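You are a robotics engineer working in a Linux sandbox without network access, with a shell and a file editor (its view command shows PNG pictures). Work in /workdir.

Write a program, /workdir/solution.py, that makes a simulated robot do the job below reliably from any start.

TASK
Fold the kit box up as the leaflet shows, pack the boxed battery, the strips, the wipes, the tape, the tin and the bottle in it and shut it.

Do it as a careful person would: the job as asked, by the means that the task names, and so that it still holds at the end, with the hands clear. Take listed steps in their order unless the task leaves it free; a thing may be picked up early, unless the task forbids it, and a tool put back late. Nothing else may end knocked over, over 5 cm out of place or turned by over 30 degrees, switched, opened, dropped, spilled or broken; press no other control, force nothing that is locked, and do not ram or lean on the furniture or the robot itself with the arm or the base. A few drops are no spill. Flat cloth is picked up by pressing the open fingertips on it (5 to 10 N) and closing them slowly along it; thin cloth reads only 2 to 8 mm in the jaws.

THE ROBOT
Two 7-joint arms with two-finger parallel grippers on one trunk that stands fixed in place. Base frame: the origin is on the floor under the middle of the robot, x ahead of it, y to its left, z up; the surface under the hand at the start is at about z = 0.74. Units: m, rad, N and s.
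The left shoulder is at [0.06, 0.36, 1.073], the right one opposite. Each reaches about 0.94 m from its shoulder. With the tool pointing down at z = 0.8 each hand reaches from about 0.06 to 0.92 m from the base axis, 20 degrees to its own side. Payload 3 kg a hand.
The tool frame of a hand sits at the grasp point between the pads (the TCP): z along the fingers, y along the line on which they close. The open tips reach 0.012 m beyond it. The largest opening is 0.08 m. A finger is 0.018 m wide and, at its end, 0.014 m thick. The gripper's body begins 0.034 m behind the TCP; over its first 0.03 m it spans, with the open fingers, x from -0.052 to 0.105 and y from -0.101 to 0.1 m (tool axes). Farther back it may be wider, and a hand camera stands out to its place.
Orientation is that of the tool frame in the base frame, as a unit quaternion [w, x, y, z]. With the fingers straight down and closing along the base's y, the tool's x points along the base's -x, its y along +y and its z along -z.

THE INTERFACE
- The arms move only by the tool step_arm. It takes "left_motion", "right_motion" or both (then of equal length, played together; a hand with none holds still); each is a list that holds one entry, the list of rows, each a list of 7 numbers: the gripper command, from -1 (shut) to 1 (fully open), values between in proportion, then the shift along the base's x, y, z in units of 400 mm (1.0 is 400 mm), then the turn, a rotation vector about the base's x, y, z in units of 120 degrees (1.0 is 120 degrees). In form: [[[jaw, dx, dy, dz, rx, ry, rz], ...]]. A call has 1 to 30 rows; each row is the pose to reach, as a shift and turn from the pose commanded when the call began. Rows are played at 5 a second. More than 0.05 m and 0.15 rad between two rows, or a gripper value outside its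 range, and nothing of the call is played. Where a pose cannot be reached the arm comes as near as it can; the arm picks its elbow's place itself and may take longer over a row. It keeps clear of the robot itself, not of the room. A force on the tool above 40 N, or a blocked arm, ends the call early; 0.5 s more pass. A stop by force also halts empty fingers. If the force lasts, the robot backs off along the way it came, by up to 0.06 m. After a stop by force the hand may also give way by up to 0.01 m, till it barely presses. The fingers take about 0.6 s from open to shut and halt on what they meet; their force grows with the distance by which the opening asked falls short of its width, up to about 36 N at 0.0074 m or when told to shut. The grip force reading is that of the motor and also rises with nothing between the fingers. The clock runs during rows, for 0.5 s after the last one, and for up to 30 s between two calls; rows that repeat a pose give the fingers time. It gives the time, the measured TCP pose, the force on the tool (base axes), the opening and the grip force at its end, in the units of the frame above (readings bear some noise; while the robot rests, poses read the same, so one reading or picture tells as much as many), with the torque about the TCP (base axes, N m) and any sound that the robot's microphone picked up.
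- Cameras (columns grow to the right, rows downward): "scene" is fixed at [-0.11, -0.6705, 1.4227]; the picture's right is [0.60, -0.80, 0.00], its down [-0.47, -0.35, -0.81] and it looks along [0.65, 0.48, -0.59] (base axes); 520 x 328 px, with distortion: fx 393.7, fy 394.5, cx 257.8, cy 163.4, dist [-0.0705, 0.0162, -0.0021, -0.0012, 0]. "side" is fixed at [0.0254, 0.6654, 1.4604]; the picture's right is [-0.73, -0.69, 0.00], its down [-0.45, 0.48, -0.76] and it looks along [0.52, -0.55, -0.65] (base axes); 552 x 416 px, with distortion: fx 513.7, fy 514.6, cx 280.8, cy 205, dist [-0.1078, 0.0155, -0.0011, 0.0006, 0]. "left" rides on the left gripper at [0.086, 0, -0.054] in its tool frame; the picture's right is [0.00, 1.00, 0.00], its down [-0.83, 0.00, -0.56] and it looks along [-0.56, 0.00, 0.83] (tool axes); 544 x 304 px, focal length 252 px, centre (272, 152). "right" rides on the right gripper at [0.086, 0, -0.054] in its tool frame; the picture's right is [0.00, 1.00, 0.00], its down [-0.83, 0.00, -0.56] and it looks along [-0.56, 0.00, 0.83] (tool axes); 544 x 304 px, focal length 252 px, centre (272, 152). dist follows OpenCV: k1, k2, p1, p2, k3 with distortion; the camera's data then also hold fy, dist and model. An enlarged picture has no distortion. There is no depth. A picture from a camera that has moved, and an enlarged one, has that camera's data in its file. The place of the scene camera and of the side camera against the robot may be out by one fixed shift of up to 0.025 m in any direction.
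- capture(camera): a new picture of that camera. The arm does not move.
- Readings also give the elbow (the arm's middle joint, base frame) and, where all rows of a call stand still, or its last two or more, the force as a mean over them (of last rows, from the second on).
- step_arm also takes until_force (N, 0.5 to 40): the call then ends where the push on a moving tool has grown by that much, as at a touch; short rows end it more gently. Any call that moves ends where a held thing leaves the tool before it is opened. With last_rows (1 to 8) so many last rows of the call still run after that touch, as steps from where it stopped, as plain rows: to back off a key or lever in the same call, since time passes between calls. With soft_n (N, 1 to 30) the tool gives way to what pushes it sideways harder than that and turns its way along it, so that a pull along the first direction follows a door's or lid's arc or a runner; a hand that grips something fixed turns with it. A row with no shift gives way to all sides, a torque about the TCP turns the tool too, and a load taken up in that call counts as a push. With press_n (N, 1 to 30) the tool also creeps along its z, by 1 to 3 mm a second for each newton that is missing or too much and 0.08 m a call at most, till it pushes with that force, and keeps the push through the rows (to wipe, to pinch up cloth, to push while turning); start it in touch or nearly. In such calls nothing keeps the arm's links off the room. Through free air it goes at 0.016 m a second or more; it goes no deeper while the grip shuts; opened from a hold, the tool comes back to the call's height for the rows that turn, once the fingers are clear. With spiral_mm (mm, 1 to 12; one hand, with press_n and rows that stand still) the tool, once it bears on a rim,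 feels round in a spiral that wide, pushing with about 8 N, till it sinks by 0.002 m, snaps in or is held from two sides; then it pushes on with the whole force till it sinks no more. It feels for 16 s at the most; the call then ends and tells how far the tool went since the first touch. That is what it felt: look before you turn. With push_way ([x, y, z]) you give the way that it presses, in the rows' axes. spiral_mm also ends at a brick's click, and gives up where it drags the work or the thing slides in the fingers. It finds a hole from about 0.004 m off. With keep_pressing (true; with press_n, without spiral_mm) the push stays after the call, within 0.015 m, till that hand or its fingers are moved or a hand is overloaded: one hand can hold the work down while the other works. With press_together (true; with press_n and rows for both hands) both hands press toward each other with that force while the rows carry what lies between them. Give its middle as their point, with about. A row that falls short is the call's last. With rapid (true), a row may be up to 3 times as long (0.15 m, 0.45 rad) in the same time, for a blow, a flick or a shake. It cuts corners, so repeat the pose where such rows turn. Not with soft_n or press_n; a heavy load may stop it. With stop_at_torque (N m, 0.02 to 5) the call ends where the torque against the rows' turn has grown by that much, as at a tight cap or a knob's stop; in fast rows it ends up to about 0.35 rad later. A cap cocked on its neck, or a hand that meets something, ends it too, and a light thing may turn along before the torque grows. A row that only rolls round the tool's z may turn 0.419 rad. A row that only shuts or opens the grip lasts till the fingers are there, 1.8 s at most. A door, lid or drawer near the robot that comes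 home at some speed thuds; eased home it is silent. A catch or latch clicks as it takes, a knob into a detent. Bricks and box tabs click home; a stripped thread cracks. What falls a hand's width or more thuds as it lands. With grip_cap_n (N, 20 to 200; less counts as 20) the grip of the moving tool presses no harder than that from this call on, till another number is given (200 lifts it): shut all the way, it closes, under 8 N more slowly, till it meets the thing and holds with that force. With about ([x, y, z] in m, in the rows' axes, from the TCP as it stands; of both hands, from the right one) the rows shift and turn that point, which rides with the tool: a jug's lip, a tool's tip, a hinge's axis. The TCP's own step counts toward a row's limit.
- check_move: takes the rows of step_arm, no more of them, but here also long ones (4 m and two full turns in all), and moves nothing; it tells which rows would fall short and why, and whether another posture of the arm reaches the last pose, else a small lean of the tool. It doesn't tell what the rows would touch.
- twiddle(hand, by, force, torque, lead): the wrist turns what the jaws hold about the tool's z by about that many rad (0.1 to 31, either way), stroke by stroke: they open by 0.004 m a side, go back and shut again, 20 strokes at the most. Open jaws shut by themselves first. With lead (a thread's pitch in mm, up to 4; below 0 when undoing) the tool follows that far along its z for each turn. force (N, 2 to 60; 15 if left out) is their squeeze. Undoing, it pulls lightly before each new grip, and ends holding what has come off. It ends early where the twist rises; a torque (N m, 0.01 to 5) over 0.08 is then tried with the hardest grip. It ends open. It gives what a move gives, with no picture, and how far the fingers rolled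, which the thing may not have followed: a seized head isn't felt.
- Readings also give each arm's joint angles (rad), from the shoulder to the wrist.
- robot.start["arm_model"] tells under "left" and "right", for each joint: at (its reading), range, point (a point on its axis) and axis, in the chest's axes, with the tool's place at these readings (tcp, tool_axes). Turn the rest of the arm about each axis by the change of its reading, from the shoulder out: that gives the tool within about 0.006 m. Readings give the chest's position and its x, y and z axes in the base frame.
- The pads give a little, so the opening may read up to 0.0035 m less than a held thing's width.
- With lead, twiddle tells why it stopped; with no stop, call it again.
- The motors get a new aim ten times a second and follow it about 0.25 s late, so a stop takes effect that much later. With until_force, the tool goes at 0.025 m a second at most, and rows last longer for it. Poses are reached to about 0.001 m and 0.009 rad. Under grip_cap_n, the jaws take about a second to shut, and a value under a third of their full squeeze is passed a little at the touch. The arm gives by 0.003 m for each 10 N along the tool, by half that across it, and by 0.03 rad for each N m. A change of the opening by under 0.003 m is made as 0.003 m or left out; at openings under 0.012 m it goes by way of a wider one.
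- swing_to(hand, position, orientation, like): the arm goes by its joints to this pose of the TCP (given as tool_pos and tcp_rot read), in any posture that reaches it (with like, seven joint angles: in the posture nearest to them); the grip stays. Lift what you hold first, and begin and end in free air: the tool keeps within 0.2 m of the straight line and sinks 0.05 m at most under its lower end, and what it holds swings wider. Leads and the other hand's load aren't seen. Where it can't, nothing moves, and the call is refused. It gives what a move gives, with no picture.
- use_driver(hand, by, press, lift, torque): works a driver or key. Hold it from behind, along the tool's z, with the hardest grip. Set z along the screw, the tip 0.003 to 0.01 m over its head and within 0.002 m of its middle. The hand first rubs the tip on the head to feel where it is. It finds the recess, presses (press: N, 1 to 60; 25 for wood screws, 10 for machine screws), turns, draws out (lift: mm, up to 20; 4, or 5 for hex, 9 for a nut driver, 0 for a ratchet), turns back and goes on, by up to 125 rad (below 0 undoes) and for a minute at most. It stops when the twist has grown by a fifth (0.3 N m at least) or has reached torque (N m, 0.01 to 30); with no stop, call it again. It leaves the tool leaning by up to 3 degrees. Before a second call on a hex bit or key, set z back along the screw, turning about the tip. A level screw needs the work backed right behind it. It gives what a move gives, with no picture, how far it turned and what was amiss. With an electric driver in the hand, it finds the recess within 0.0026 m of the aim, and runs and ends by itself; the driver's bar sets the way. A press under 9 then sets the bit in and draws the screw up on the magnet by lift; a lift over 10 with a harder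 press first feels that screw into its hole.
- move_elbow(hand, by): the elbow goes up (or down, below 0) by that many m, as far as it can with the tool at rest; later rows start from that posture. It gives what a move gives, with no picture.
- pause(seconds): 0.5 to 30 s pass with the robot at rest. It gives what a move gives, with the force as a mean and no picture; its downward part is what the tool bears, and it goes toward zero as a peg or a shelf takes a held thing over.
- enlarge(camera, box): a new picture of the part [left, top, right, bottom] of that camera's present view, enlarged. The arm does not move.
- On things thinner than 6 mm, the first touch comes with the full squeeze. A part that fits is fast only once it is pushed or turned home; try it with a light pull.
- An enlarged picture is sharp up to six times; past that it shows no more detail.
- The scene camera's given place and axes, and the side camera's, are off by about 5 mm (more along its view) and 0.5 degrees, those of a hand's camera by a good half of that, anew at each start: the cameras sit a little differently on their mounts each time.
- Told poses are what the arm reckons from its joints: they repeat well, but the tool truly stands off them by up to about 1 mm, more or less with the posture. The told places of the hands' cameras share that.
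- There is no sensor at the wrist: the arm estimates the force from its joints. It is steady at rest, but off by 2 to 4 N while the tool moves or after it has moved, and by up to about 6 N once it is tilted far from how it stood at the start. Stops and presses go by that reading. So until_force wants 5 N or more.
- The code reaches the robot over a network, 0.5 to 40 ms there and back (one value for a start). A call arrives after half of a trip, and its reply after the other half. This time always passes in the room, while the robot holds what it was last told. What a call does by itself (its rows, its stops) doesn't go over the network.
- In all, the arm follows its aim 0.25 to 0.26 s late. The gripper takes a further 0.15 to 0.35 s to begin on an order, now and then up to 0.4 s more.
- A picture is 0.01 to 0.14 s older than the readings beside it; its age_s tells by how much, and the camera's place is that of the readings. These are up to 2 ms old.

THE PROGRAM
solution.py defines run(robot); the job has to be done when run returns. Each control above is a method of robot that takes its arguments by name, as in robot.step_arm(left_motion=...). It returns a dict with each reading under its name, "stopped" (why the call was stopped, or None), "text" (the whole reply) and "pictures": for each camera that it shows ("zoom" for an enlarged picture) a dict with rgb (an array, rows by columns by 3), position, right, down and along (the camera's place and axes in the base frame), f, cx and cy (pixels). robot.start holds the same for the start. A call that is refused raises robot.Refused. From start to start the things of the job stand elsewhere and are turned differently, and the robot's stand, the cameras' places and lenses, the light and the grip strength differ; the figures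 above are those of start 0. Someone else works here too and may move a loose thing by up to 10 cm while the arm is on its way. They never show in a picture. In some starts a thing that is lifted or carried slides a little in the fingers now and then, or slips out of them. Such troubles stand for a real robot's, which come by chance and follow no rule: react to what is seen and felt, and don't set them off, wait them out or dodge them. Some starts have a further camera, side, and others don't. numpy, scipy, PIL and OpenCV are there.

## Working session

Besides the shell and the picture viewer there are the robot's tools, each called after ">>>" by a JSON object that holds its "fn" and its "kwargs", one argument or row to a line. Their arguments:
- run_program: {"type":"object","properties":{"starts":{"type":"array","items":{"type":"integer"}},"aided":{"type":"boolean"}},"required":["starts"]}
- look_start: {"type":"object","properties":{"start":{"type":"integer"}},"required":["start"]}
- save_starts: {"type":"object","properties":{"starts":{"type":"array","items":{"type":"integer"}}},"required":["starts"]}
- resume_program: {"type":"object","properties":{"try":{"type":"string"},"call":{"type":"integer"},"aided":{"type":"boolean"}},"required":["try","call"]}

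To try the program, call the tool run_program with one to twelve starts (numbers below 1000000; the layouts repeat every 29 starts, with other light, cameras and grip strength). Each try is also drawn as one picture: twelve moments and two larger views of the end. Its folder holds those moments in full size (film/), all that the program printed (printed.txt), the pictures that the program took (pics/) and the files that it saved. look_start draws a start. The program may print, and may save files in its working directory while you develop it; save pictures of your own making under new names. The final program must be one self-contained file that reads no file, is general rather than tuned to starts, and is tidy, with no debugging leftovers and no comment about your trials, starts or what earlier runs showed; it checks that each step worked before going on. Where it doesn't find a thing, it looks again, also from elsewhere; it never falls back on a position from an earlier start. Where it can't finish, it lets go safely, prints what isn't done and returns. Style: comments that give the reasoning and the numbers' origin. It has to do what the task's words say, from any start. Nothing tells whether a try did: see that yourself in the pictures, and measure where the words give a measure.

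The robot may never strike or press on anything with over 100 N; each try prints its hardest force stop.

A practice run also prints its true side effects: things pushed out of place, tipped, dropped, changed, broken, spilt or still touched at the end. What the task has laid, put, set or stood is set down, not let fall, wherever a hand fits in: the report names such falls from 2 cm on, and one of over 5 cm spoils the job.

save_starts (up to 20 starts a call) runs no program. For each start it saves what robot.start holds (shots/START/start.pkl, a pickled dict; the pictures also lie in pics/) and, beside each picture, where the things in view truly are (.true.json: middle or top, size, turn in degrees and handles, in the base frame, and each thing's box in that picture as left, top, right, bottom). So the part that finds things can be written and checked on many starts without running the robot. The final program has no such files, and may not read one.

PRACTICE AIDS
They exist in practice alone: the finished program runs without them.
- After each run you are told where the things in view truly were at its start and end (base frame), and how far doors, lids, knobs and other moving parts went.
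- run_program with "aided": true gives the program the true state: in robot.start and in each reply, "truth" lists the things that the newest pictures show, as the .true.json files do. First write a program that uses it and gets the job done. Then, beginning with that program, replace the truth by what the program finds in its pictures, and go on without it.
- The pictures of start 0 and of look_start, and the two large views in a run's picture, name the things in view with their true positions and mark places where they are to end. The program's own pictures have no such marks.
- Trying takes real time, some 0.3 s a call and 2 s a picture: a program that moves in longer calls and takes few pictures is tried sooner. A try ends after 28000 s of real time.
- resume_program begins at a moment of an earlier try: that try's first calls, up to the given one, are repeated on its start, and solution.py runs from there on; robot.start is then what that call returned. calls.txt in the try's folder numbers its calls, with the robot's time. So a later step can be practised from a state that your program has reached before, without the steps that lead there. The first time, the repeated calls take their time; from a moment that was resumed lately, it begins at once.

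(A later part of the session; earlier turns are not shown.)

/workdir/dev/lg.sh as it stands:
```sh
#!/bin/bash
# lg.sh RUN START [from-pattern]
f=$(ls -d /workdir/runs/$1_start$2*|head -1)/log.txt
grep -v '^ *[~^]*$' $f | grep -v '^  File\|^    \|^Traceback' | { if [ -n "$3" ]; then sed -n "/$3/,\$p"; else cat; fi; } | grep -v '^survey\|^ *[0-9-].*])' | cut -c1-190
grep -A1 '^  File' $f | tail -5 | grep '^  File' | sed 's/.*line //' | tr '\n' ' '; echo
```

```bash
cd /workdir && cat dev/things.py dev/plan.py
```

```text
# ---------------------------------------------------------------- the things to pack

# Length, width and height, and the colour that gives each away.
ITEMS = {'battery': (102, 48, 17, 'black'), 'strips': (70, 40, 16, 'purple'), 'wipes': (58, 46, 18, 'green'),
         'tape': (44, 44, 20, 'orange'), 'tin': (40, 40, 18, 'white'), 'bottle': (70, 30, 18, 'blue')}
ROUND = ('tape', 'tin')
Spot = collections.namedtuple('Spot', 'middle yaw score')


def footprints(name, yaw):
    """The item's convex parts seen from above, about its middle; the bottle is a body and a cap."""
    length, width = ITEMS[name][:2]
    if name in ROUND:
        return [np.array([heading(a) * width / 2 for a in range(0, 360, 15)])]
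    parts = ((-35, 15, 15), (15, 35, 7)) if name == 'bottle' else ((-length / 2, length / 2, width / 2),)
    return [block((a, b), (-half, half), (0,)) @ turn(UP, yaw).T for a, b, half in parts]


def colours(view):
    r, g, b = cv2.split(view.rgb)
    light = view.light + 0.1
    plain = np.ptp(view.rgb, axis=2) < 0.13
    return dict(black=plain & (view.light < 0.53), dark=plain & (view.light < 0.68),
                purple=np.minimum(r, b) - g > 0.1 * light, green=g - np.maximum(r, b) > 0.14 * light,
                orange=(view.warmth > 0.66 * light) & (r - g > 0.33 * light), blue=(b - g > 0.22 * light) & (g > r),
                white=(view.light > 1.33) & (abs(view.warmth) < 0.2 * light), glare=view.light > 1.55)


def filled(mask, convex=False):
    """The mask with its cracks closed and its holes filled."""
    mask = cv2.morphologyEx(np.uint8(mask), cv2.MORPH_CLOSE, np.ones((3, 3), np.uint8))
    for outline in cv2.findContours(mask, cv2.RETR_EXTERNAL, cv2.CHAIN_APPROX_SIMPLE)[0]:
        cv2.fillPoly(mask, [cv2.convexHull(outline) if convex else outline], 1)
    return mask


def fit_item(view, name, evidence, middle, yaws, cell, reach):
    """Slides the item's outline over the picture as seen from above on the level of the item's top."""
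    length, _, height, _ = ITEMS[name]
    top = middle + UP * height / 2
    shrink = 1 - height / (view.place[2] - top[2] + height)
    slant = (view.place - top)[:2] * (1 - shrink)
    n, m = int((length * 0.56 + min(np.linalg.norm(slant), 45) + 6) / cell), int(reach / cell)
    steps = np.arange(-n - m, n + m + 1) * cell
    plan = view.plan(evidence, top[0] + steps, top[1] + steps, top[2])
    best, rim = Spot(middle, 0, -1), np.ones((2 * round(4.4 / cell) + 1,) * 2, np.uint8)
    for yaw in yaws:
        face, body = np.zeros((2, 2 * n + 1, 2 * n + 1), np.uint8)
        for part in footprints(name, yaw):
            for image, corners in ((face, part[:, :2]), (body, np.vstack([part[:, :2], part[:, :2] * shrink + slant]))):
                cv2.fillConvexPoly(image, cv2.convexHull(np.int32((corners[:, ::-1] / cell + n) * 16)), 1, shift=4)
        # The sides of the tin and the bottle are about as grey as the table, so they tell nothing.
        inside, around = face if name in ('tin', 'bottle') else body, cv2.dilate(body, rim) - body
        score = cv2.matchTemplate(plan, np.float32(inside / inside.sum() - around / max(around.sum(), 1)), cv2.TM_CCORR) / 2
        i, j = np.unravel_index(score.argmax(), score.shape)
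        if score[i, j] > best.score:
            best = Spot(middle + np.array([i - m, j - m, 0]) * cell, yaw, float(score[i, j]))
    return best


def find_item(view, name, level, near=None, radius=np.inf, key=None):
    """Every place where the picture shows the item lying on the given level, with a score of up to 1."""
    length, width, height = ITEMS[name][:3]
    key = key or ITEMS[name][3]
    if view.colours is None:
        view.colours = colours(view)
    has = view.colours
    # The cartons bear white print and an orange stripe; the tape's top may be lost in glare.
    main = (has[key] | has['glare'] & ~has['white'] if name == 'tape' else has[key]) & view.free
    more = False if name in ROUND else has['white'] if name == 'bottle' else has['orange'] | has['white']
    seeds = filled(main, convex=name == 'tape')
    evidence = np.where(filled(seeds | more & view.free), 1, -1) * view.free
    _, _, stats, centres = cv2.connectedComponentsWithStats(seeds)
    spots = []
    for area, centre in zip(stats[1:, 4], centres[1:]):
        middle = view.ground(centre, level + height / 2)
        size = area * (view.depth(middle) / view.f) ** 3 * view.f / (view.place[2] - middle[2]) / (300 if key == 'blue' else length * width)
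        if area < 12 or not 0.3 < size < 4 or near is not None and np.linalg.norm((middle - near)[:2]) > radius + length / 2:
            continue
        turns = [0] if name in ROUND else np.arange(0, 360 if name == 'bottle' else 180, 10)
        spot = fit_item(view, name, evidence, middle, turns, 2.5, 35)
        for span in (6, 2) if spot.score > 0.35 else ():
            turns = [0] if name in ROUND else spot.yaw + np.linspace(-span, span, 5)
            spot = fit_item(view, name, evidence, spot.middle, turns, 0.8, 5)
        steps, top = np.arange(-38, 39, 2.0), spot.middle + UP * height / 2
        if name != 'tin' or view.plan(has['blue'], top[0] + steps, top[1] + steps, top[2]).mean() < 0.005:
            spots.append(spot)
    # Black turns to dark grey in a reflection, but shadows are dark grey too: the better of both readings counts.
    spots = sorted(spots + (find_item(view, name, level, near, radius, 'dark') if key == 'black' else []), key=lambda s: -s.score)
    return [spot for k, spot in enumerate(spots) if all(np.linalg.norm(spot.middle - s.middle) > 25 for s in spots[:k])]


def agree(views, name, level, possible):
    """Where the pictures agree that the item lies: look-alikes off the table's level shift from view to view."""
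    spots = [(spot, view) for view in views for spot in find_item(view, name, level) if spot.score > 0.45 and possible(spot.middle)]
    groups = [[(other, view) for other, view in spots if np.linalg.norm(other.middle - spot.middle) < 14] for spot, _ in spots]
    group = max(groups, key=lambda g: sum(spot.score - 0.55 for spot, _ in g), default=[])
    if not any(spot.score > 0.7 for spot, _ in group):
        return None
    return max(group, key=lambda g: g[0].score - np.linalg.norm(g[0].middle - g[1].place) / 2000)[0]


# ---------------------------------------------------------------- the room

class Leaflet:
    """The leaflet's stand: a wedge, 193 mm deep and 265 mm high, behind the foot of its printed face."""

    def __init__(self, a, b, level):
        self.half, self.middle = np.linalg.norm(b - a) / 2, np.r_[(a + b) / 2, level]
        self.axes = turn(UP, np.degrees(np.arctan2(*(b - a)[::-1])) - 90)

    def gap(self, points):
        """How far each point is from it, at least."""
        deep, aside, high = np.moveaxis((points - self.middle) @ self.axes, -1, 0)
        slope = (abs(deep - 96.5) - 96.5 * (1 - high / 265)) * cos(20)
        return np.where((slope > 0) & (abs(aside) > self.half), np.hypot(slope, abs(aside) - self.half),
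                        np.maximum(slope, abs(aside) - self.half))


def find_leaflet(views, box):
    """Seen from above, only the foot of the big white sheet lies at the same place in all the pictures."""
    level, cell = box.origin[2], 3.0
    xs, ys, points = np.arange(box.origin[0], 1250, cell), np.arange(-650, 650, cell), []
    for view in views:
        white = view.plan(filled((view.light > 1.33) & (abs(view.warmth) < 0.2 * view.light) & view.free), xs, ys, level) > 0.5
        white = cv2.morphologyEx(np.uint8(white), cv2.MORPH_OPEN, np.ones((3, 3), np.uint8))
        _, labels, stats, _ = cv2.connectedComponentsWithStats(white)
        sheet = (labels > 0) & (stats[labels, 4] * cell ** 2 > 8000)
        first, free = sheet.argmax(0), view.plan(view.free, xs, ys, level) > 0.99
        points += [(xs[i] - cell / 2, ys[j]) for j, i in enumerate(first) if i > 3 and free[i - 3, j]]
    points, best = np.array(points).reshape(-1, 2), []
    for angle in np.arange(-35, 35, 1.0) if len(points) else ():
        across = points @ heading(angle)[:2]
        counts, bins = np.histogram(across, np.arange(0, 1500, 3))
        peak = bins[np.convolve(counts, [1, 1, 1], 'same').argmax()] + 1.5
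        best = max(best, points[abs(across - peak) < 5], key=len)
    if len(best) < 60:
        return None
    best = best[np.argsort(best[:, 1])]
    best = max(np.split(best, np.flatnonzero(np.diff(best[:, 1]) > 40) + 1), key=len)
    line = np.polyfit(best[:, 1], best[:, 0], 1)
    return Leaflet(*[np.array([np.polyval(line, y), y]) for y in best[[0, -1], 1]], level)


def find_table_edge(views, box):
    """The table's near edge, as (x at y = 0, slope): a long step in brightness, at the same place in all the pictures."""
    xs, ys = np.arange(190, box.origin[0] - 40, 2.0), np.arange(-560, 440, 5.0)
    steps, best = [], (0, None)
    for view in views:
        plain = cv2.erode(np.uint8(view.free & ~view.card), np.ones((5, 5), np.uint8))
        light = np.where(view.plan(plain, xs, ys, box.origin[2]) > 0.99, view.plan(view.light, xs, ys, box.origin[2]), np.nan)
        steps.append(np.nan_to_num(np.clip(abs(light[4:] - light[:-4]) - 0.02, 0, 0.08)))
    for slope in np.arange(-0.1, 0.101, 0.01):
        shear = np.float32([[1, 0, 0], [-slope * 2.5, 1, -slope * ys[0] / 2]])
        score = sum(np.sqrt(cv2.warpAffine(step, shear, step.shape[::-1]).sum(1)) for step in steps)
        best = max(best, (score.max(), (xs[2 + score.argmax()], slope)), key=lambda b: b[0])
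    return best[1]


def find_clutter(views, box, leaflet, edge, items):
    """Whatever else stands on the table, as columns of points: places where no picture shows the plain top."""
    xs, ys = np.arange(edge[0] + 30, 1000, 12.0), np.arange(-850, 750, 12.0)
    odd = seen = 0
    for view in views:
        free = view.plan(view.free, xs, ys, TABLE) > 0.99
        other = (np.ptp(view.rgb, axis=2) > 0.25 * view.light) | (abs(view.light - 1) > 0.35)
        odd, seen = odd + free * (view.plan(filled(other), xs, ys, TABLE) > 0.5), seen + free
    cells = block(xs, ys, (TABLE,))[((odd == seen) & (seen > 1)).ravel()]
    cells = cells[(leaflet.gap(cells) > 40) & (Floor({}).gap(box.local(cells)) > 25)]
    for name, spot in items.items():
        cells = cells[np.linalg.norm(cells - spot.middle, axis=1) > ITEMS[name][0] * 0.6 + 25]
    return np.vstack([cells + UP * w for w in (20, 70, 130)])


# ---------------------------------------------------------------- making room

# Where the finger comes down beside each panel's free edge (u range, v range).
FINGER_ROOM = {'near side': ((156, 182), (-85, 85)), 'far side': ((-182, -156), (-85, 50)),
               'near wing': ((143, 176), (238, 286)), 'far wing': ((-169, -143), (192, 292)),
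               'front': ((-16, 16), (-240, -194)), 'flap': ((-20, 20), (348, 378))}
# Where each step takes a hand (0: F, 1: B) farthest out and nearest to the leaflet: fingertips and camera's heading.
FAR_WORK = (('far side', 0, (-173, 35, 0), 0), ('far front ear', 0, (-108, -124, 20), -90), ('far back ear', 1, (-108, 124, 20), 90),
            ('near wing', 0, (-82, 140, 0), -90), ('far wing', 1, (-160, 276, 0), 0),
            ('lid', 0, (-60, 40, 10), -90), ('lid', 1, (-60, 40, 10), -90), ('lid', 1, (-40, -26, 10), 0))
# Where they come nearest to the shoulders.
NEAR_WORK = (('near front ear', 0, (108, -124, 0)), ('near wing', 1, (166, 274, 0)), ('lid', 1, (0, 300, 0)))
# With the fingers straight down at the table, the wrist gets about 805 mm from the shoulder's axis.
REACH = 785


class Floor:
    """The part of the table that the box covers with these folds, and that the fingers need at the panels to be folded."""

    def __init__(self, folds=None, to_fold=()):
        free, origin = np.ones((400, 500), np.uint8), Frame(0, 0, 0)
        card = [] if folds is None else [origin.local(s) for s in solids(origin, folds)]
        for corners in card + [block(*FINGER_ROOM[n], (0,)) for n in to_fold if n in FINGER_ROOM]:
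            cv2.fillConvexPoly(free, cv2.convexHull(np.int32(np.round(corners[:, 1::-1] / 2 + 200))), 0)
        self.map = np.minimum(cv2.distanceTransform(free, cv2.DIST_L2, 5), 500) * 2

    def gap(self, local):
        cell = np.clip(np.int32(np.round(local[..., :2] / 2 + 200)), 0, (399, 499))
        return self.map[cell[..., 0], cell[..., 1]]


def item_points(name, spot):
    """Points round the item's top."""
    points = np.vstack(footprints(name, spot.yaw))
    if name not in ROUND:
        points = np.vstack([points * (1 - k) + np.roll(points, shift, 0) * k for k in (0, 0.25, 0.5, 0.75) for shift in (1, 2)])
    return points + spot.middle + UP * ITEMS[name][2] / 2


def box_points(place, folds):
    frames = unfold(place, folds)
    points = [RIMS[name][0] @ R.T + t for name, (R, t) in frames.items()]
    return np.vstack(points + [block(range(-90, 91, 20), range(150, 300, 20), (0,)) @ frames['lid'][0].T + frames['lid'][1]])


def slide_way(start, goal, share):
    """Places (x, y, yaw) on the way from one to the other."""
    return start + (goal - start) * share


def plan_place(box, folds, to_fold, leaflet, edge, items, may_move):
    """The best place to work on the box, and the items that lie in its way or in the fingers' there."""
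    square = 0 if box.mirror else 180
    now = np.r_[box.origin[:2], square + wrap(box.yaw - square)]
    places = np.vstack([now, block(np.arange(380, 650, 8), np.arange(-168, 170, 12), square + np.arange(-12, 13, 3)) if may_move else now])
    side = np.array([-1.0 if box.mirror else 1.0, 1])

    def spin(points, yaws):
        c, s = cos(yaws)[:, None], sin(yaws)[:, None]
        return np.stack([c * points[..., 0] - s * points[..., 1], s * points[..., 0] + c * points[..., 1]], -1)

    def placed(local, where=places):
        local = np.array(local, float)
        flat = spin(local[:, :2] * side, where[:, 2]) + where[:, None, :2]
        return np.concatenate([flat, np.broadcast_to(TABLE + local[:, 2:], flat.shape[:2] + (1,))], -1)

    def on_table(local):
        points = placed(local)
        return (points[..., 0] - edge[0] - edge[1] * points[..., 1]).min(1)

    def short(value, needed, wanted):
        # The place that the box has is judged 6 mm more leniently, or it would be moved again and again.
        return 100 * (value + 6 * (np.arange(len(value)) == 0) < needed) + np.maximum(wanted - value, 0) / 12

    work = [(HANDS[int(k != box.mirror)], p, camera) for name, k, p, camera in FAR_WORK if name in to_fold]
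    cost = short(leaflet.gap(placed(np.vstack([hand_corners(p, attitude(camera)) for _, p, camera in work]))).min(1), 10, 25)
    cost += short(on_table([(106, -89, 0), (106, 89, 0), (70, 300, 0)]), 10, 30)
    for hand in HANDS:
        wrists = placed([p for mine, p, _ in work if mine == hand])[..., :2]
        cost += 1.5 * short(REACH - np.linalg.norm(wrists - SHOULDERS[hand], axis=2).max(1), 0, 60)
    for name, k, p in NEAR_WORK:
        reach = np.linalg.norm(placed([p])[:, 0, :2] - SHOULDERS[HANDS[int(k != box.mirror)]], axis=1)
        cost += 1.5 * short(reach, 266, 310) * (name in to_fold)
    # Turned too far one way, the arms would meet at the far side; the other way and close to the trunk, at the near wing.
    askew = (places[:, 2] - square) * side[0]
    cost += 100 * (abs(askew - 5) > 11.5) + 30 * (askew > (places[:, 0] - 395) / 8) * ('near wing' in to_fold)
    cost += (askew / 8) ** 2 + ((places[:, 1] * side[0] - 50) / 80) ** 2
    cost[0] -= 4 if 'far side' in to_fold else 10
    best = np.argsort(cost)[:1500]
    places, cost = places[best], cost[best]

    # Card that starts nearer than 8 mm to something must only not come any nearer.
    body, room, shares = Floor(folds), Floor(None, to_fold if may_move else to_fold[:1]), np.linspace(0, 1, 9)
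    outline = box.local(box_points(box, folds))[::6]
    gaps = np.array([leaflet.gap(placed(outline, slide_way(now, places, k))).min(1) for k in shares])
    cost += 20 * np.maximum(np.minimum(gaps[0] - 1, 8) - gaps, 0).max(0)
    blocked = {}
    for name, spot in items.items():
        def gap(floor, where):
            return floor.gap(spin(item_points(name, spot)[:, :2] - where[:, None, :2], -where[:, 2]) * side).min(1)
        gaps = np.array([gap(body, slide_way(now, places, k)) for k in shares])
        blocked[name] = (gaps.min(0) < np.clip(gaps[0] - 1, 1, 8)) & (best != 0) | (gap(room, places) < 4)
        cost += 5 * blocked[name]
    k = cost.argmin()
    return Frame(*places[k], box.mirror) if best[k] else box, [name for name in items if blocked[name][k]], cost[k]
```

```bash
cd /workdir && dev/lg.sh 066 87 | head -150
```

```text
==== survey #0 t=0
edge [280.  -0.] leaflet [ 684. -110.  740.] clutter 227 {'battery': [568.0, 374.0], 'strips': [535.0, -454.0], 'wipes': [531.0, 227.0], 'tape': [355.0, -427.0], 'tin': [646.0, 205.0], 'bott
==== near side #17 t=22
plan [446. -32.] 202 [] 240.2
#20 check share 0.99 +-0.5 moved [0.3, 0.3],-0.0 err [0.5, 0.4],-0.1
#25 check share 1.00 +-0.6 moved [0.3, -1.3],0.0 err [0.8, -1.0],-0.0
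#30 down 3.7: t=37 r(171.4,-34.4,1.3) F(-1,1,1) op0.0 
   #34 STOP stopped in row 4 (left hand): the force on the tool passed its limit at 40 N (the readings are from after the stop); the commanded pose is now the measured one
!!!! UPSET Upset('stopped in row 4 (left hand): the force on the tool passed its limit at 40 N (the readings are from aft ['fold_side', 'fold_panel', 'meet_edge', 'press', 'move', 'play']
==== near side #34 t=43
#40 inspect share 1.00 +-0.4 moved [-4.8, -4.7],0.1 err [-0.4, 0.4],0.0 
plan [448. -25.] 202 [] 240.3
#43 check share 0.99 +-0.4 moved [0.2, 0.0],-0.1 err [-0.2, 0.5],-0.0
#48 check share 1.00 +-0.7 moved [0.6, -1.1],0.1 err [0.4, -0.6],-0.0
#53 down 3.7: t=66 r(169.9,-34.5,0.9) F(-2,-0,0) op0.0 
#57 preload: t=71 r(163.2,-33.8,0.8) F(19,-0,5) op0.0 l(-42.3,-44.6,6.6) F(2,-4,27) op0.0 off(-2,1,-0d,tilt0) 
   #58 STOP stopped in row 2 (left hand): the force on the tool passed its limit at 40 N (the readings are from after the stop); the commanded pose is now the measured one
!!!! UPSET Upset('stopped in row 2 (left hand): the force on the tool passed its limit at 40 N (the readings are from aft ['fold_side', 'fold_panel', 'press', 'move', 'play']
==== near side #58 t=72
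#63 inspect share 1.00 +-0.4 moved [-4.5, 1.5],-0.1 err [0.0, 0.2],-0.1 
plan [451. -24.] 202 [] 240.4
#66 check share 0.99 +-0.5 moved [0.1, 0.1],-0.0 err [0.1, 0.4],-0.2
#71 check share 0.99 +-0.6 moved [0.5, -1.8],0.1 err [0.6, -1.4],0.1
#76 down 3.5: t=94 r(169.8,-34.7,1.9) F(-1,0,1) op0.0 off(-1,1,0d,tilt0) 
#80 preload: t=99 r(162.6,-33.9,1.2) F(18,1,5) op0.0 l(-42.9,-44.0,6.7) F(-1,-3,26) op0.0 off(-2,2,0d,tilt0) 
#81 lifted: t=104 r(153.0,-33.7,27.6) F(19,0,6) op0.0 off(-5,2,0d,tilt0) Rs=32
#84 58: t=112 r(140.2,70.5,33.9) F(7,0,1) op0.0 off(-5,2,0d,tilt0) Rs=55
#85 folded: t=115 r(80.6,70.5,22.2) F(12,2,17) op0.0 off(-6,2,0d,tilt0) RBe=-20 Rs=145
#90 inspect share 0.87 +-0.4 moved [-4.9, 1.9],-0.1 err [-0.2, -0.1],-0.2 near side=80/88
==== far side #90 t=126
plan [452. 108.] 177 ['wipes'] 8.1
aside wipes [610.         300.70175128 749.        ] 0 1.0898471296669114
grasp wipes [529. 227. 749.] 124 cost 0.5 left 124 68.0 True
  seen wipes [(0.96, [0.6, 0.1, 0.0], -1)] ([-161.0, -203.0, 9.0], 0)
#96 gripped: t=137 l(-161.7,-202.3,7.6) F(-2,2,3) op44.8 RFe=-23
in hand wipes [(0.7, [1.1, 1.2, 0.0], -1)]
#102 set: t=145 l(-264.7,-242.3,7.5) F(-1,2,2) op44.7 RBe=-23
#108 inspect share 0.86 +-0.4 moved [0.1, -0.0],-0.0 err [-0.1, -0.1],-0.2 near side=80/88
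plan [452. 108.] 177 [] 3.1
#112 check share 0.78 +-0.7 moved [0.4, -0.0],0.1 err [0.3, -0.2],-0.0
#114 pinched: t=163 r(109.1,49.7,21.7) F(-2,1,1) op2.7 Rs=84
#116 slid: t=170 r(108.8,49.2,22.6) F(-1,1,0) op2.7 
#120 inspect share 0.86 +-0.4 moved [-0.6, -0.8],-0.1 err [0.3, 0.2],-0.1 near side=80/84
plan [460.  96.] 180 [] 3.1
#124 check share 0.69 +-0.6 moved [-0.5, 0.5],0.1 err [-0.2, 0.7],0.0
#126 pinched: t=185 r(109.0,49.5,21.4) F(-1,1,-0) op2.7 
#127 slid: t=187 r(108.8,49.6,22.5) F(-2,0,0) op2.7 
#131 inspect share 0.86 +-0.4 moved [-0.4, -0.2],-0.2 err [-0.4, -0.2],-0.2 near side=80/83
plan [460.  96.] 180 [] -0.9
#134 check share 0.67 +-0.5 moved [-0.6, -0.7],0.0 err [-1.1, -0.9],-0.2
#139 check share 0.96 +-0.7 moved [0.1, 0.2],-0.1 err [-1.0, -0.7],-0.1
#144 down 3.5: t=208 l(-169.8,34.8,0.8) F(-2,-0,2) op0.0 
#148 preload: t=213 l(-164.4,34.2,3.8) F(-18,-1,1) op0.0 r(40.1,46.4,4.5) F(6,2,28) op0.0 Ls=4
#149 lifted: t=219 l(-151.0,33.8,34.8) F(-18,-0,11) op0.0 Ls=41
#152 58: t=227 l(-138.5,-69.7,33.1) F(-5,0,-1) op0.0 Ls=62
#153 folded: t=230 l(-85.2,-69.5,23.7) F(-8,-1,18) op0.0 LFe=-11 Ls=141
#158 inspect share 0.87 +-0.5 moved [2.0, 0.2],0.5 err [0.1, 0.5],0.0 near side=80/83 far side=85
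==== near front ear #158 t=241
plan [459.  97.] 180 [] -8.0
#161 check share 0.80 +-0.6 moved [0.3, -0.4],-0.2 err [0.4, 0.1],-0.2
#166 check share 0.73 +-1.3 moved [-0.4, 1.1],0.0 err [1.0, 1.2],-0.2
   #167 STOP stopped in row 4 (left hand): the force on the tool passed its limit at 40 N (the readings are from after the stop); the commanded pose is now the measured one
!!!! UPSET Upset('stopped in row 4 (left hand): the force on the tool passed its limit at 40 N (the readings are from aft ['fold_ear', 'descend', 'move', 'play']
==== near front ear #167 t=255
#172 inspect share 0.78 +-0.5 moved [0.4, -0.8],0.4 err [1.4, 0.5],0.2 far side=84 near front ear=-16/-18
#172 inspect share 0.77 +-0.5 moved [0.4, -0.8],0.4 err [1.3, 0.5],0.2 far side=84 near front ear=-16/-18
!!!! UPSET Upset('the box is not seen as it should be') ['measure', 'inspect']
==== near front ear #172 t=261
#177 inspect share 0.76 +-0.5 moved [0.4, -1.1],0.3 err [1.4, 0.2],0.2 near front ear=-16/-18
#177 inspect share 0.77 +-0.5 moved [0.6, -1.1],0.4 err [1.6, 0.1],0.3 far side=84 near front ear=7/-18
!!!! UPSET Upset('the box is not seen as it should be') ['measure', 'inspect']
==== near front ear #177 t=267
#182 inspect share 0.76 +-0.5 moved [1.0, -0.9],0.4 err [1.9, 0.3],0.3 far side=84 near front ear=43/-18
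#182 inspect share 0.76 +-0.4 moved [0.9, -0.9],0.4 err [1.9, 0.3],0.3 far side=84 near front ear=6/-18
!!!! UPSET Upset('the box is not seen as it should be') ['measure', 'inspect']
==== near front ear #182 t=272
#187 inspect share 0.76 +-0.5 moved [0.9, -1.0],0.4 err [1.9, 0.2],0.3 near front ear=-15/-18
#187 inspect share 0.77 +-0.5 moved [-0.1, -0.9],0.1 err [0.8, 0.4],0.0 near side=78/77 near front ear=-17/-18
!!!! UPSET Upset('the box is not seen as it should be') ['measure', 'inspect']
==== near front ear #187 t=277
#192 inspect share 0.77 +-0.5 moved [0.6, -0.8],0.3 err [1.6, 0.4],0.2 near front ear=-15/-18
#192 inspect share 0.74 +-0.6 moved [-0.1, -0.8],0.2 err [0.9, 0.5],0.1 near front ear=-17/-18
!!!! UPSET Upset('the box is not seen as it should be') ['measure', 'inspect']
```

```bash
cd /workdir && dev/lg.sh 066 97 | head -120; cat dev/dbg.py; cat dev/xw.py
```

```text
==== survey #0 t=0
edge [280.  -0.] leaflet [ 693. -143.  740.] clutter 69 {'battery': [340.0, 248.0], 'strips': [423.0, -597.0], 'wipes': [453.0, 230.0], 'tape': [447.0, -504.0], 'tin': [606.0, 197.0], 'bottl
==== near side #17 t=22
plan [470. -77.] 186 [] 110.1
#20 check share 0.71 +-0.4 moved [1.3, 0.2],-0.0 err [2.2, 0.7],-0.2
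#25 check share 1.00 +-0.7 moved [-0.0, 0.1],-0.0 err [2.2, 0.8],-0.2
#30 down 3.4: t=38 r(170.2,-33.6,1.2) F(-1,1,0) op0.0 off(-2,-1,-0d,tilt0) 
#34 preload: t=43 r(161.1,-32.4,1.3) F(18,3,4) op0.0 l(-42.5,-46.1,6.5) F(3,-5,26) op0.0 off(-4,0,-0d,tilt0) 
#35 lifted: t=49 r(148.7,-31.6,28.4) F(21,4,9) op0.0 off(-9,1,1d,tilt0) Rs=32
#38 58: t=57 r(134.5,71.0,34.9) F(7,1,2) op0.0 off(-9,1,1d,tilt0) Rs=55
#39 folded: t=60 r(75.9,70.1,22.2) F(11,2,15) op0.0 off(-9,1,1d,tilt0) RBe=-17 Rs=144 RFe=-17
#44 inspect share 0.86 +-0.4 moved [-7.8, 1.7],0.8 err [0.2, 0.9],-0.2 near side=80/87
==== far side #44 t=71
plan [ 460. -108.] 186 [] 17.6
#48 check share 0.75 +-1.1 moved [-2.6, 1.2],1.1 err [-2.3, 2.1],0.9
#50 pinched: t=82 r(108.6,50.2,22.6) F(-1,-0,-1) op2.7 off(0,-4,0d,tilt0) Rs=84
#51 slid: t=84 r(108.1,49.6,23.8) F(-1,-0,-2) op2.7 off(-1,-5,0d,tilt0) 
#56 inspect share 0.88 +-0.4 moved [0.5, -3.9],-0.0 err [0.1, 1.2],-0.2 near side=80/84
plan [ 459. -104.] 186 [] 13.1
#59 check share 0.92 +-0.7 moved [-0.6, -0.1],0.0 err [-0.5, 1.1],-0.1
#64 check share 0.96 +-0.8 moved [0.0, -1.3],-0.1 err [-0.5, -0.2],-0.2
   #65 left hand out of reach, approached as far as the arm can: row 5 (row 5: the arm would meet the other arm; short by 0.012 m and 0.0 rad)
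!!!! UPSET Upset('out of reach') ['fold_side', 'fold_panel', 'meet_edge', 'go', 'play']
==== far side #65 t=102
   unwound left [-0.8  0.8  1.8  2.3 -0.7  1.2  1.5] [ 0.6 -0.1  0.2  2.3  0.2  1.   0.8]
#71 inspect share 0.87 +-0.4 moved [0.8, 1.6],0.1 err [0.3, 1.4],-0.2 near side=80/84
plan [ 459. -104.] 186 [] 13.1
#74 check share 0.91 +-0.7 moved [-1.0, -0.3],0.0 err [-0.7, 1.0],-0.1
#79 check share 0.94 +-0.8 moved [0.2, -1.0],-0.1 err [-0.6, 0.0],-0.2
   #80 left hand out of reach, approached as far as the arm can: row 5 (row 5: the arm would meet the other arm; short by 0.012 m and 0.0 rad)
!!!! UPSET Upset('out of reach') ['fold_side', 'fold_panel', 'meet_edge', 'go', 'play']
==== far side #80 t=124
   unwound left [-0.8  0.9  1.8  2.3 -0.7  1.3  1.5] [ 0.6 -0.1  0.2  2.3  0.2  1.1  0.8]
#86 inspect share 0.88 +-0.4 moved [0.7, 1.2],0.1 err [0.2, 1.2],-0.2 near side=80/84
plan [ 459. -104.] 186 [] 13.1
#89 check share 0.85 +-0.7 moved [-1.4, 0.2],0.2 err [-1.3, 1.4],0.0
#94 check share 0.96 +-0.8 moved [0.5, -1.7],-0.2 err [-0.8, -0.3],-0.2
   #95 left hand out of reach, approached as far as the arm can: row 5 (row 5: the arm would meet the other arm; short by 0.01 m and 0.0 rad)
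!!!! UPSET Upset('out of reach') ['fold_side', 'fold_panel', 'meet_edge', 'go', 'play']
==== far side #95 t=146
   unwound left [-0.7  1.   1.8  2.3 -0.8  1.3  1.6] [ 0.6 -0.1  0.3  2.3  0.2  1.   0.8]
#101 inspect share 0.87 +-0.4 moved [1.1, 1.3],0.1 err [0.3, 1.0],-0.1 near side=80/84
plan [ 459. -104.] 186 [] 13.1
#104 check share 0.88 +-0.7 moved [-1.1, 0.9],-0.1 err [-0.8, 1.9],-0.2
#109 check share 0.96 +-0.8 moved [0.1, -2.4],-0.0 err [-0.8, -0.5],-0.2
   #110 left hand out of reach, approached as far as the arm can: row 5 (row 5: the arm would meet the other arm; short by 0.012 m and 0.0 rad)
!!!! UPSET Upset('out of reach') ['fold_side', 'fold_panel', 'meet_edge', 'go', 'play']
==== far side #110 t=169
   unwound left [-0.7  1.   1.8  2.3 -0.8  1.3  1.6] [ 0.6 -0.1  0.2  2.3  0.2  1.1  0.8]
#116 inspect share 0.88 +-0.4 moved [0.9, 1.7],0.1 err [0.1, 1.2],-0.1 near side=80/84
plan [ 459. -104.] 186 [] 13.1
#119 check share 0.90 +-0.7 moved [-0.8, -0.0],-0.1 err [-0.7, 1.2],-0.2
#124 check share 0.96 +-0.8 moved [0.2, -1.5],-0.1 err [-0.5, -0.3],-0.2
   #125 left hand out of reach, approached as far as the arm can: row 5 (row 5: the arm would meet the other arm; short by 0.012 m and 0.0 rad)
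!!!! UPSET Upset('out of reach') ['fold_side', 'fold_panel', 'meet_edge', 'go', 'play']
==== far side #125 t=191
   unwound left [-0.7  0.9  1.8  2.3 -0.8  1.3  1.6] [ 0.7 -0.1  0.2  2.3  0.2  1.   0.8]
#131 inspect share 0.87 +-0.4 moved [0.4, 1.5],0.1 err [0.9, 1.1],-0.3 near side=80/84
plan [ 459. -104.] 186 [] 13.1
#134 check share 0.93 +-0.6 moved [-0.7, -0.1],0.0 err [0.3, 1.0],-0.1
#139 check share 0.98 +-0.8 moved [0.1, -1.3],-0.1 err [0.3, -0.3],-0.2
   #140 left hand out of reach, approached as far as the arm can: row 5 (row 5: the arm would meet the other arm; short by 0.012 m and 0.0 rad)
!!!! UPSET Upset('out of reach') ['fold_side', 'fold_panel', 'meet_edge', 'go', 'play']

import pickle, copy, time, traceback
from PIL import Image
def log(*a):
    with open('log.txt','a') as f: print(*a,file=f)
SH={'lid flap':'flap','right lid wing':'Rwing','left lid wing':'Lwing','lid':'lid','left front ear':'LFe','right front ear':'RFe','left back ear':'LBe','right back ear':'RBe','back wall':'back','left side':'Ls','right side':'Rs','front wall':'front','wall top':'top','inner wall':'inner'}
def things(r):
    t=r.get('truth') or []
    return t['things'] if isinstance(t,dict) else t
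def tr(r):
    o={}
    for x in things(r):
        n=x['name']
        if n=='kit box': o['box']=(x['centre'],x['yaw'],x['tilt'])
        elif 'now' in x and n.startswith('kit box'): o[SH[n[8:]]]=x['now']
    return o
def freeze(v):
    if isinstance(v,(Frame,Leaflet)): return ('@obj',type(v).__name__,copy.deepcopy(v.__dict__))
    if isinstance(v,Spot): return ('@spot',tuple(v))
    if isinstance(v,dict): return {k:freeze(x) for k,x in v.items()}
    return v if isinstance(v,np.ndarray) and v.size>100 else copy.deepcopy(v)
def thaw(v):
    if isinstance(v,tuple) and v and isinstance(v[0],str) and v[0]=='@obj':
        o=object.__new__(globals()[v[1]]); o.__dict__.update(v[2]); return o
    if isinstance(v,tuple) and v and isinstance(v[0],str) and v[0]=='@spot': return Spot(*v[1])
    if isinstance(v,dict): return {k:thaw(x) for k,x in v.items()}
    return copy.deepcopy(v)
class Spy:
    """counts calls, keeps the newest reply and the program state before each call"""
    def __init__(s,robot,n0=0,states=None):
        s._r=robot; s.n=n0; s.start=robot.start; s.Refused=robot.Refused; s.reply=robot.start; s.states=states or {}; s.job=None; s.known={}; s.pics=[]
    def mark(s):
        if s.job is not None:
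            a=s.job.arms
            s.states[s.n]=dict(arms=copy.deepcopy(dict(aim=a.aim,jaw=a.jaw,unsure=a.unsure,clicks=a.clicks,last={k:v for k,v in a.last.items() if k not in('pictures','arm_model','truth')})),job=freeze({k:v for k,v in s.job.__dict__.items() if k not in('arms','robot')}))
    def __getattr__(s,name):
        f=getattr(s._r,name)
        def call(**kw):
            s.mark(); r=f(**kw); s.n+=1; s.reply=r
            s.known.update({x['name']:dict(x,n=s.n) for x in things(r)})
            if r.get('stopped') and 'as much as was asked' not in r['stopped']: log(f'   #{s.n} STOP',r['stopped'][:160])
            for l in r.get('text','').split('\n'):
                if any(w in l.lower() for w in('sound','heard','short','click','thud','out of reach')): log(f'   #{s.n} {l[:220]}')
            return r
        return call
    def dump(s):
        s.mark(); pickle.dump(s.states,open('states.pkl','wb')); pickle.dump(s.pics,open('views.pkl','wb'))
def keep(job,picture,hand):
    spy=job.robot
    spy.pics.append(dict(n=spy.n,picture=dict(picture,rgb=np.array(picture['rgb'],np.uint8)),hand=hand,reading={k:v for k,v in job.arms.last.items() if k not in('pictures','arm_model','truth')},truth=things(spy.reply),mount=job.mounts[hand].copy(),folds=dict(job.folds),box=freeze(getattr(job,'box',None))))
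LAST={}
def show(job,tag,*hands):
    a=job.arms; spy=a.robot; t=tr(spy.reply); s=f"#{spy.n} {tag}: t={a.last['clock']:.0f} "
    for h in hands:
        p,R=job.box.unpose(a.pose(h)); F=job.box.axes.T@a.force(h)
        s+=f"{h[0]}({p[0]:.1f},{p[1]:.1f},{p[2]:.1f}) F({F[0]:.0f},{F[1]:.0f},{F[2]:.0f}) op{a.opening(h):.1f} "
    bx=t.pop('box',None)
    if bx:
        d=job.box.local(np.array(bx[0])*1000); e=wrap(bx[1]-job.box.yaw)
        if np.hypot(*d[:2])>1.5 or abs(e)>1 or bx[2]: s+=f"off({d[0]:.0f},{d[1]:.0f},{e:.0f}d,tilt{bx[2]}) "
    s+=' '.join(f'{k}={v:.0f}' for k,v in t.items() if abs(v-LAST.get(k,0))>1.5); LAST.update({k:v for k,v in t.items() if abs(v-LAST.get(k,0))>1.5})
    log(s)
def true_frame(r):
    """box pose from the truth, yaw refined with the pivots of parts hinged on the floor"""
    T={x['name']:x for x in things(r)}; b=T['kit box']; c=np.array(b['centre'][:2])*1000; yaw=b['yaw']
    P={'left side':(-106.5,0),'right side':(106.5,0),'front wall':(0,-89),'back wall':(0,89)}
    num=0; den=1/0.29**2
    for n,q in P.items():
        x=T.get('kit box '+n)
        if x:
            d=np.array(x['pivot'][:2])*1000-c; e=(np.degrees(np.arctan2(d[1],d[0])-np.arctan2(q[1],q[0]))-yaw+180)%360-180
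            w=(np.hypot(*q)*np.pi/180/0.41)**2; num+=w*e; den+=w
    yaw+=num/den
    return Frame(c[0],c[1],yaw,mirror=abs((yaw+180)%360-180)<90)
def true_folds(ts,mirror):
    o={}
    for x in ts:
        if 'now' in x and x['name'].startswith('kit box'):
            n=x['name'][8:].replace('lid ','').replace('wall top','top').replace(' wall','')
            o[n.replace('right','far' if mirror else 'near').replace('left','near' if mirror else 'far')]=x['now']
    return o
def seen(job,tag,fit,views):
    spy=job.robot; s=f"#{spy.n} {tag} share {fit.share:.2f} +-{fit.unsure:.1f} moved {np.round(job.box.local(fit.place.origin)[:2],1).tolist()},{wrap(fit.place.yaw-job.box.yaw):.1f}"
    ts=[x for x in spy.known.values() if x['n']>spy.n-len(views)]; tf=true_folds(ts,job.box.mirror)
    if any(x['name']=='kit box' for x in ts):
        T=true_frame({'truth':ts}); s+=f" err {np.round(T.local(fit.place.origin)[:2],1).tolist()},{wrap(fit.place.yaw-T.yaw):.1f}"
    if tag=='inspect': s+=' '+' '.join(f"{k}={v:.0f}"+(f"/{tf[k]:.0f}" if k in tf else '') for k,v in fit.folds.items() if abs(v-job.folds.get(k,0))>1.5 or abs(v-tf.get(k,v))>3)
    log(s)
def item_seen(job,name,spots,view):
    x=job.robot.known.get('boxed battery' if name=='battery' else name)
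    log('  seen',name,[(round(s.score,2),np.round(s.middle-np.array(x['centre'])*1000,1).tolist() if x else s.middle.round().tolist(),round(wrap(s.yaw-x['yaw'],180)) if x and name not in ROUND else 0) for s in spots],(job.box.local(np.array(x['centre'])*1000).round().tolist(),x['tilt']) if x else '')
def sheet(ims,name,cols=3):
    ims=list(ims)
    if not ims: return
    while len(ims)%cols and len(ims)>cols: ims.append(ims[0]*0)
    Image.fromarray(np.vstack([np.hstack(ims[i:i+cols]) for i in range(0,len(ims),cols)])).save(name)
def harness(robot,body,resume=None):
    n0,states=0,None
    if resume:
        states={k:v for k,v in pickle.load(open(f'/workdir/runs/{resume[0]}/states.pkl','rb')).items() if k<=resume[1]}; n0=resume[1]
    spy=Spy(robot,n0,states)
    if resume: spy.start={**states[n0]['arms']['last'],**robot.start}
    job=Job(spy)
    if resume:
        st=copy.deepcopy(states[n0]); a=job.arms; a.aim,a.jaw,a.unsure,a.clicks=[st['arms'][k] for k in('aim','jaw','unsure','clicks')]; job.__dict__.update(thaw(st['job']))
    spy.job=job
    try: body(job)
    except Exception: log(traceback.format_exc())
    finally: spy.dump()
def body(j):
    j.work()
def run(robot): harness(robot,body)
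```

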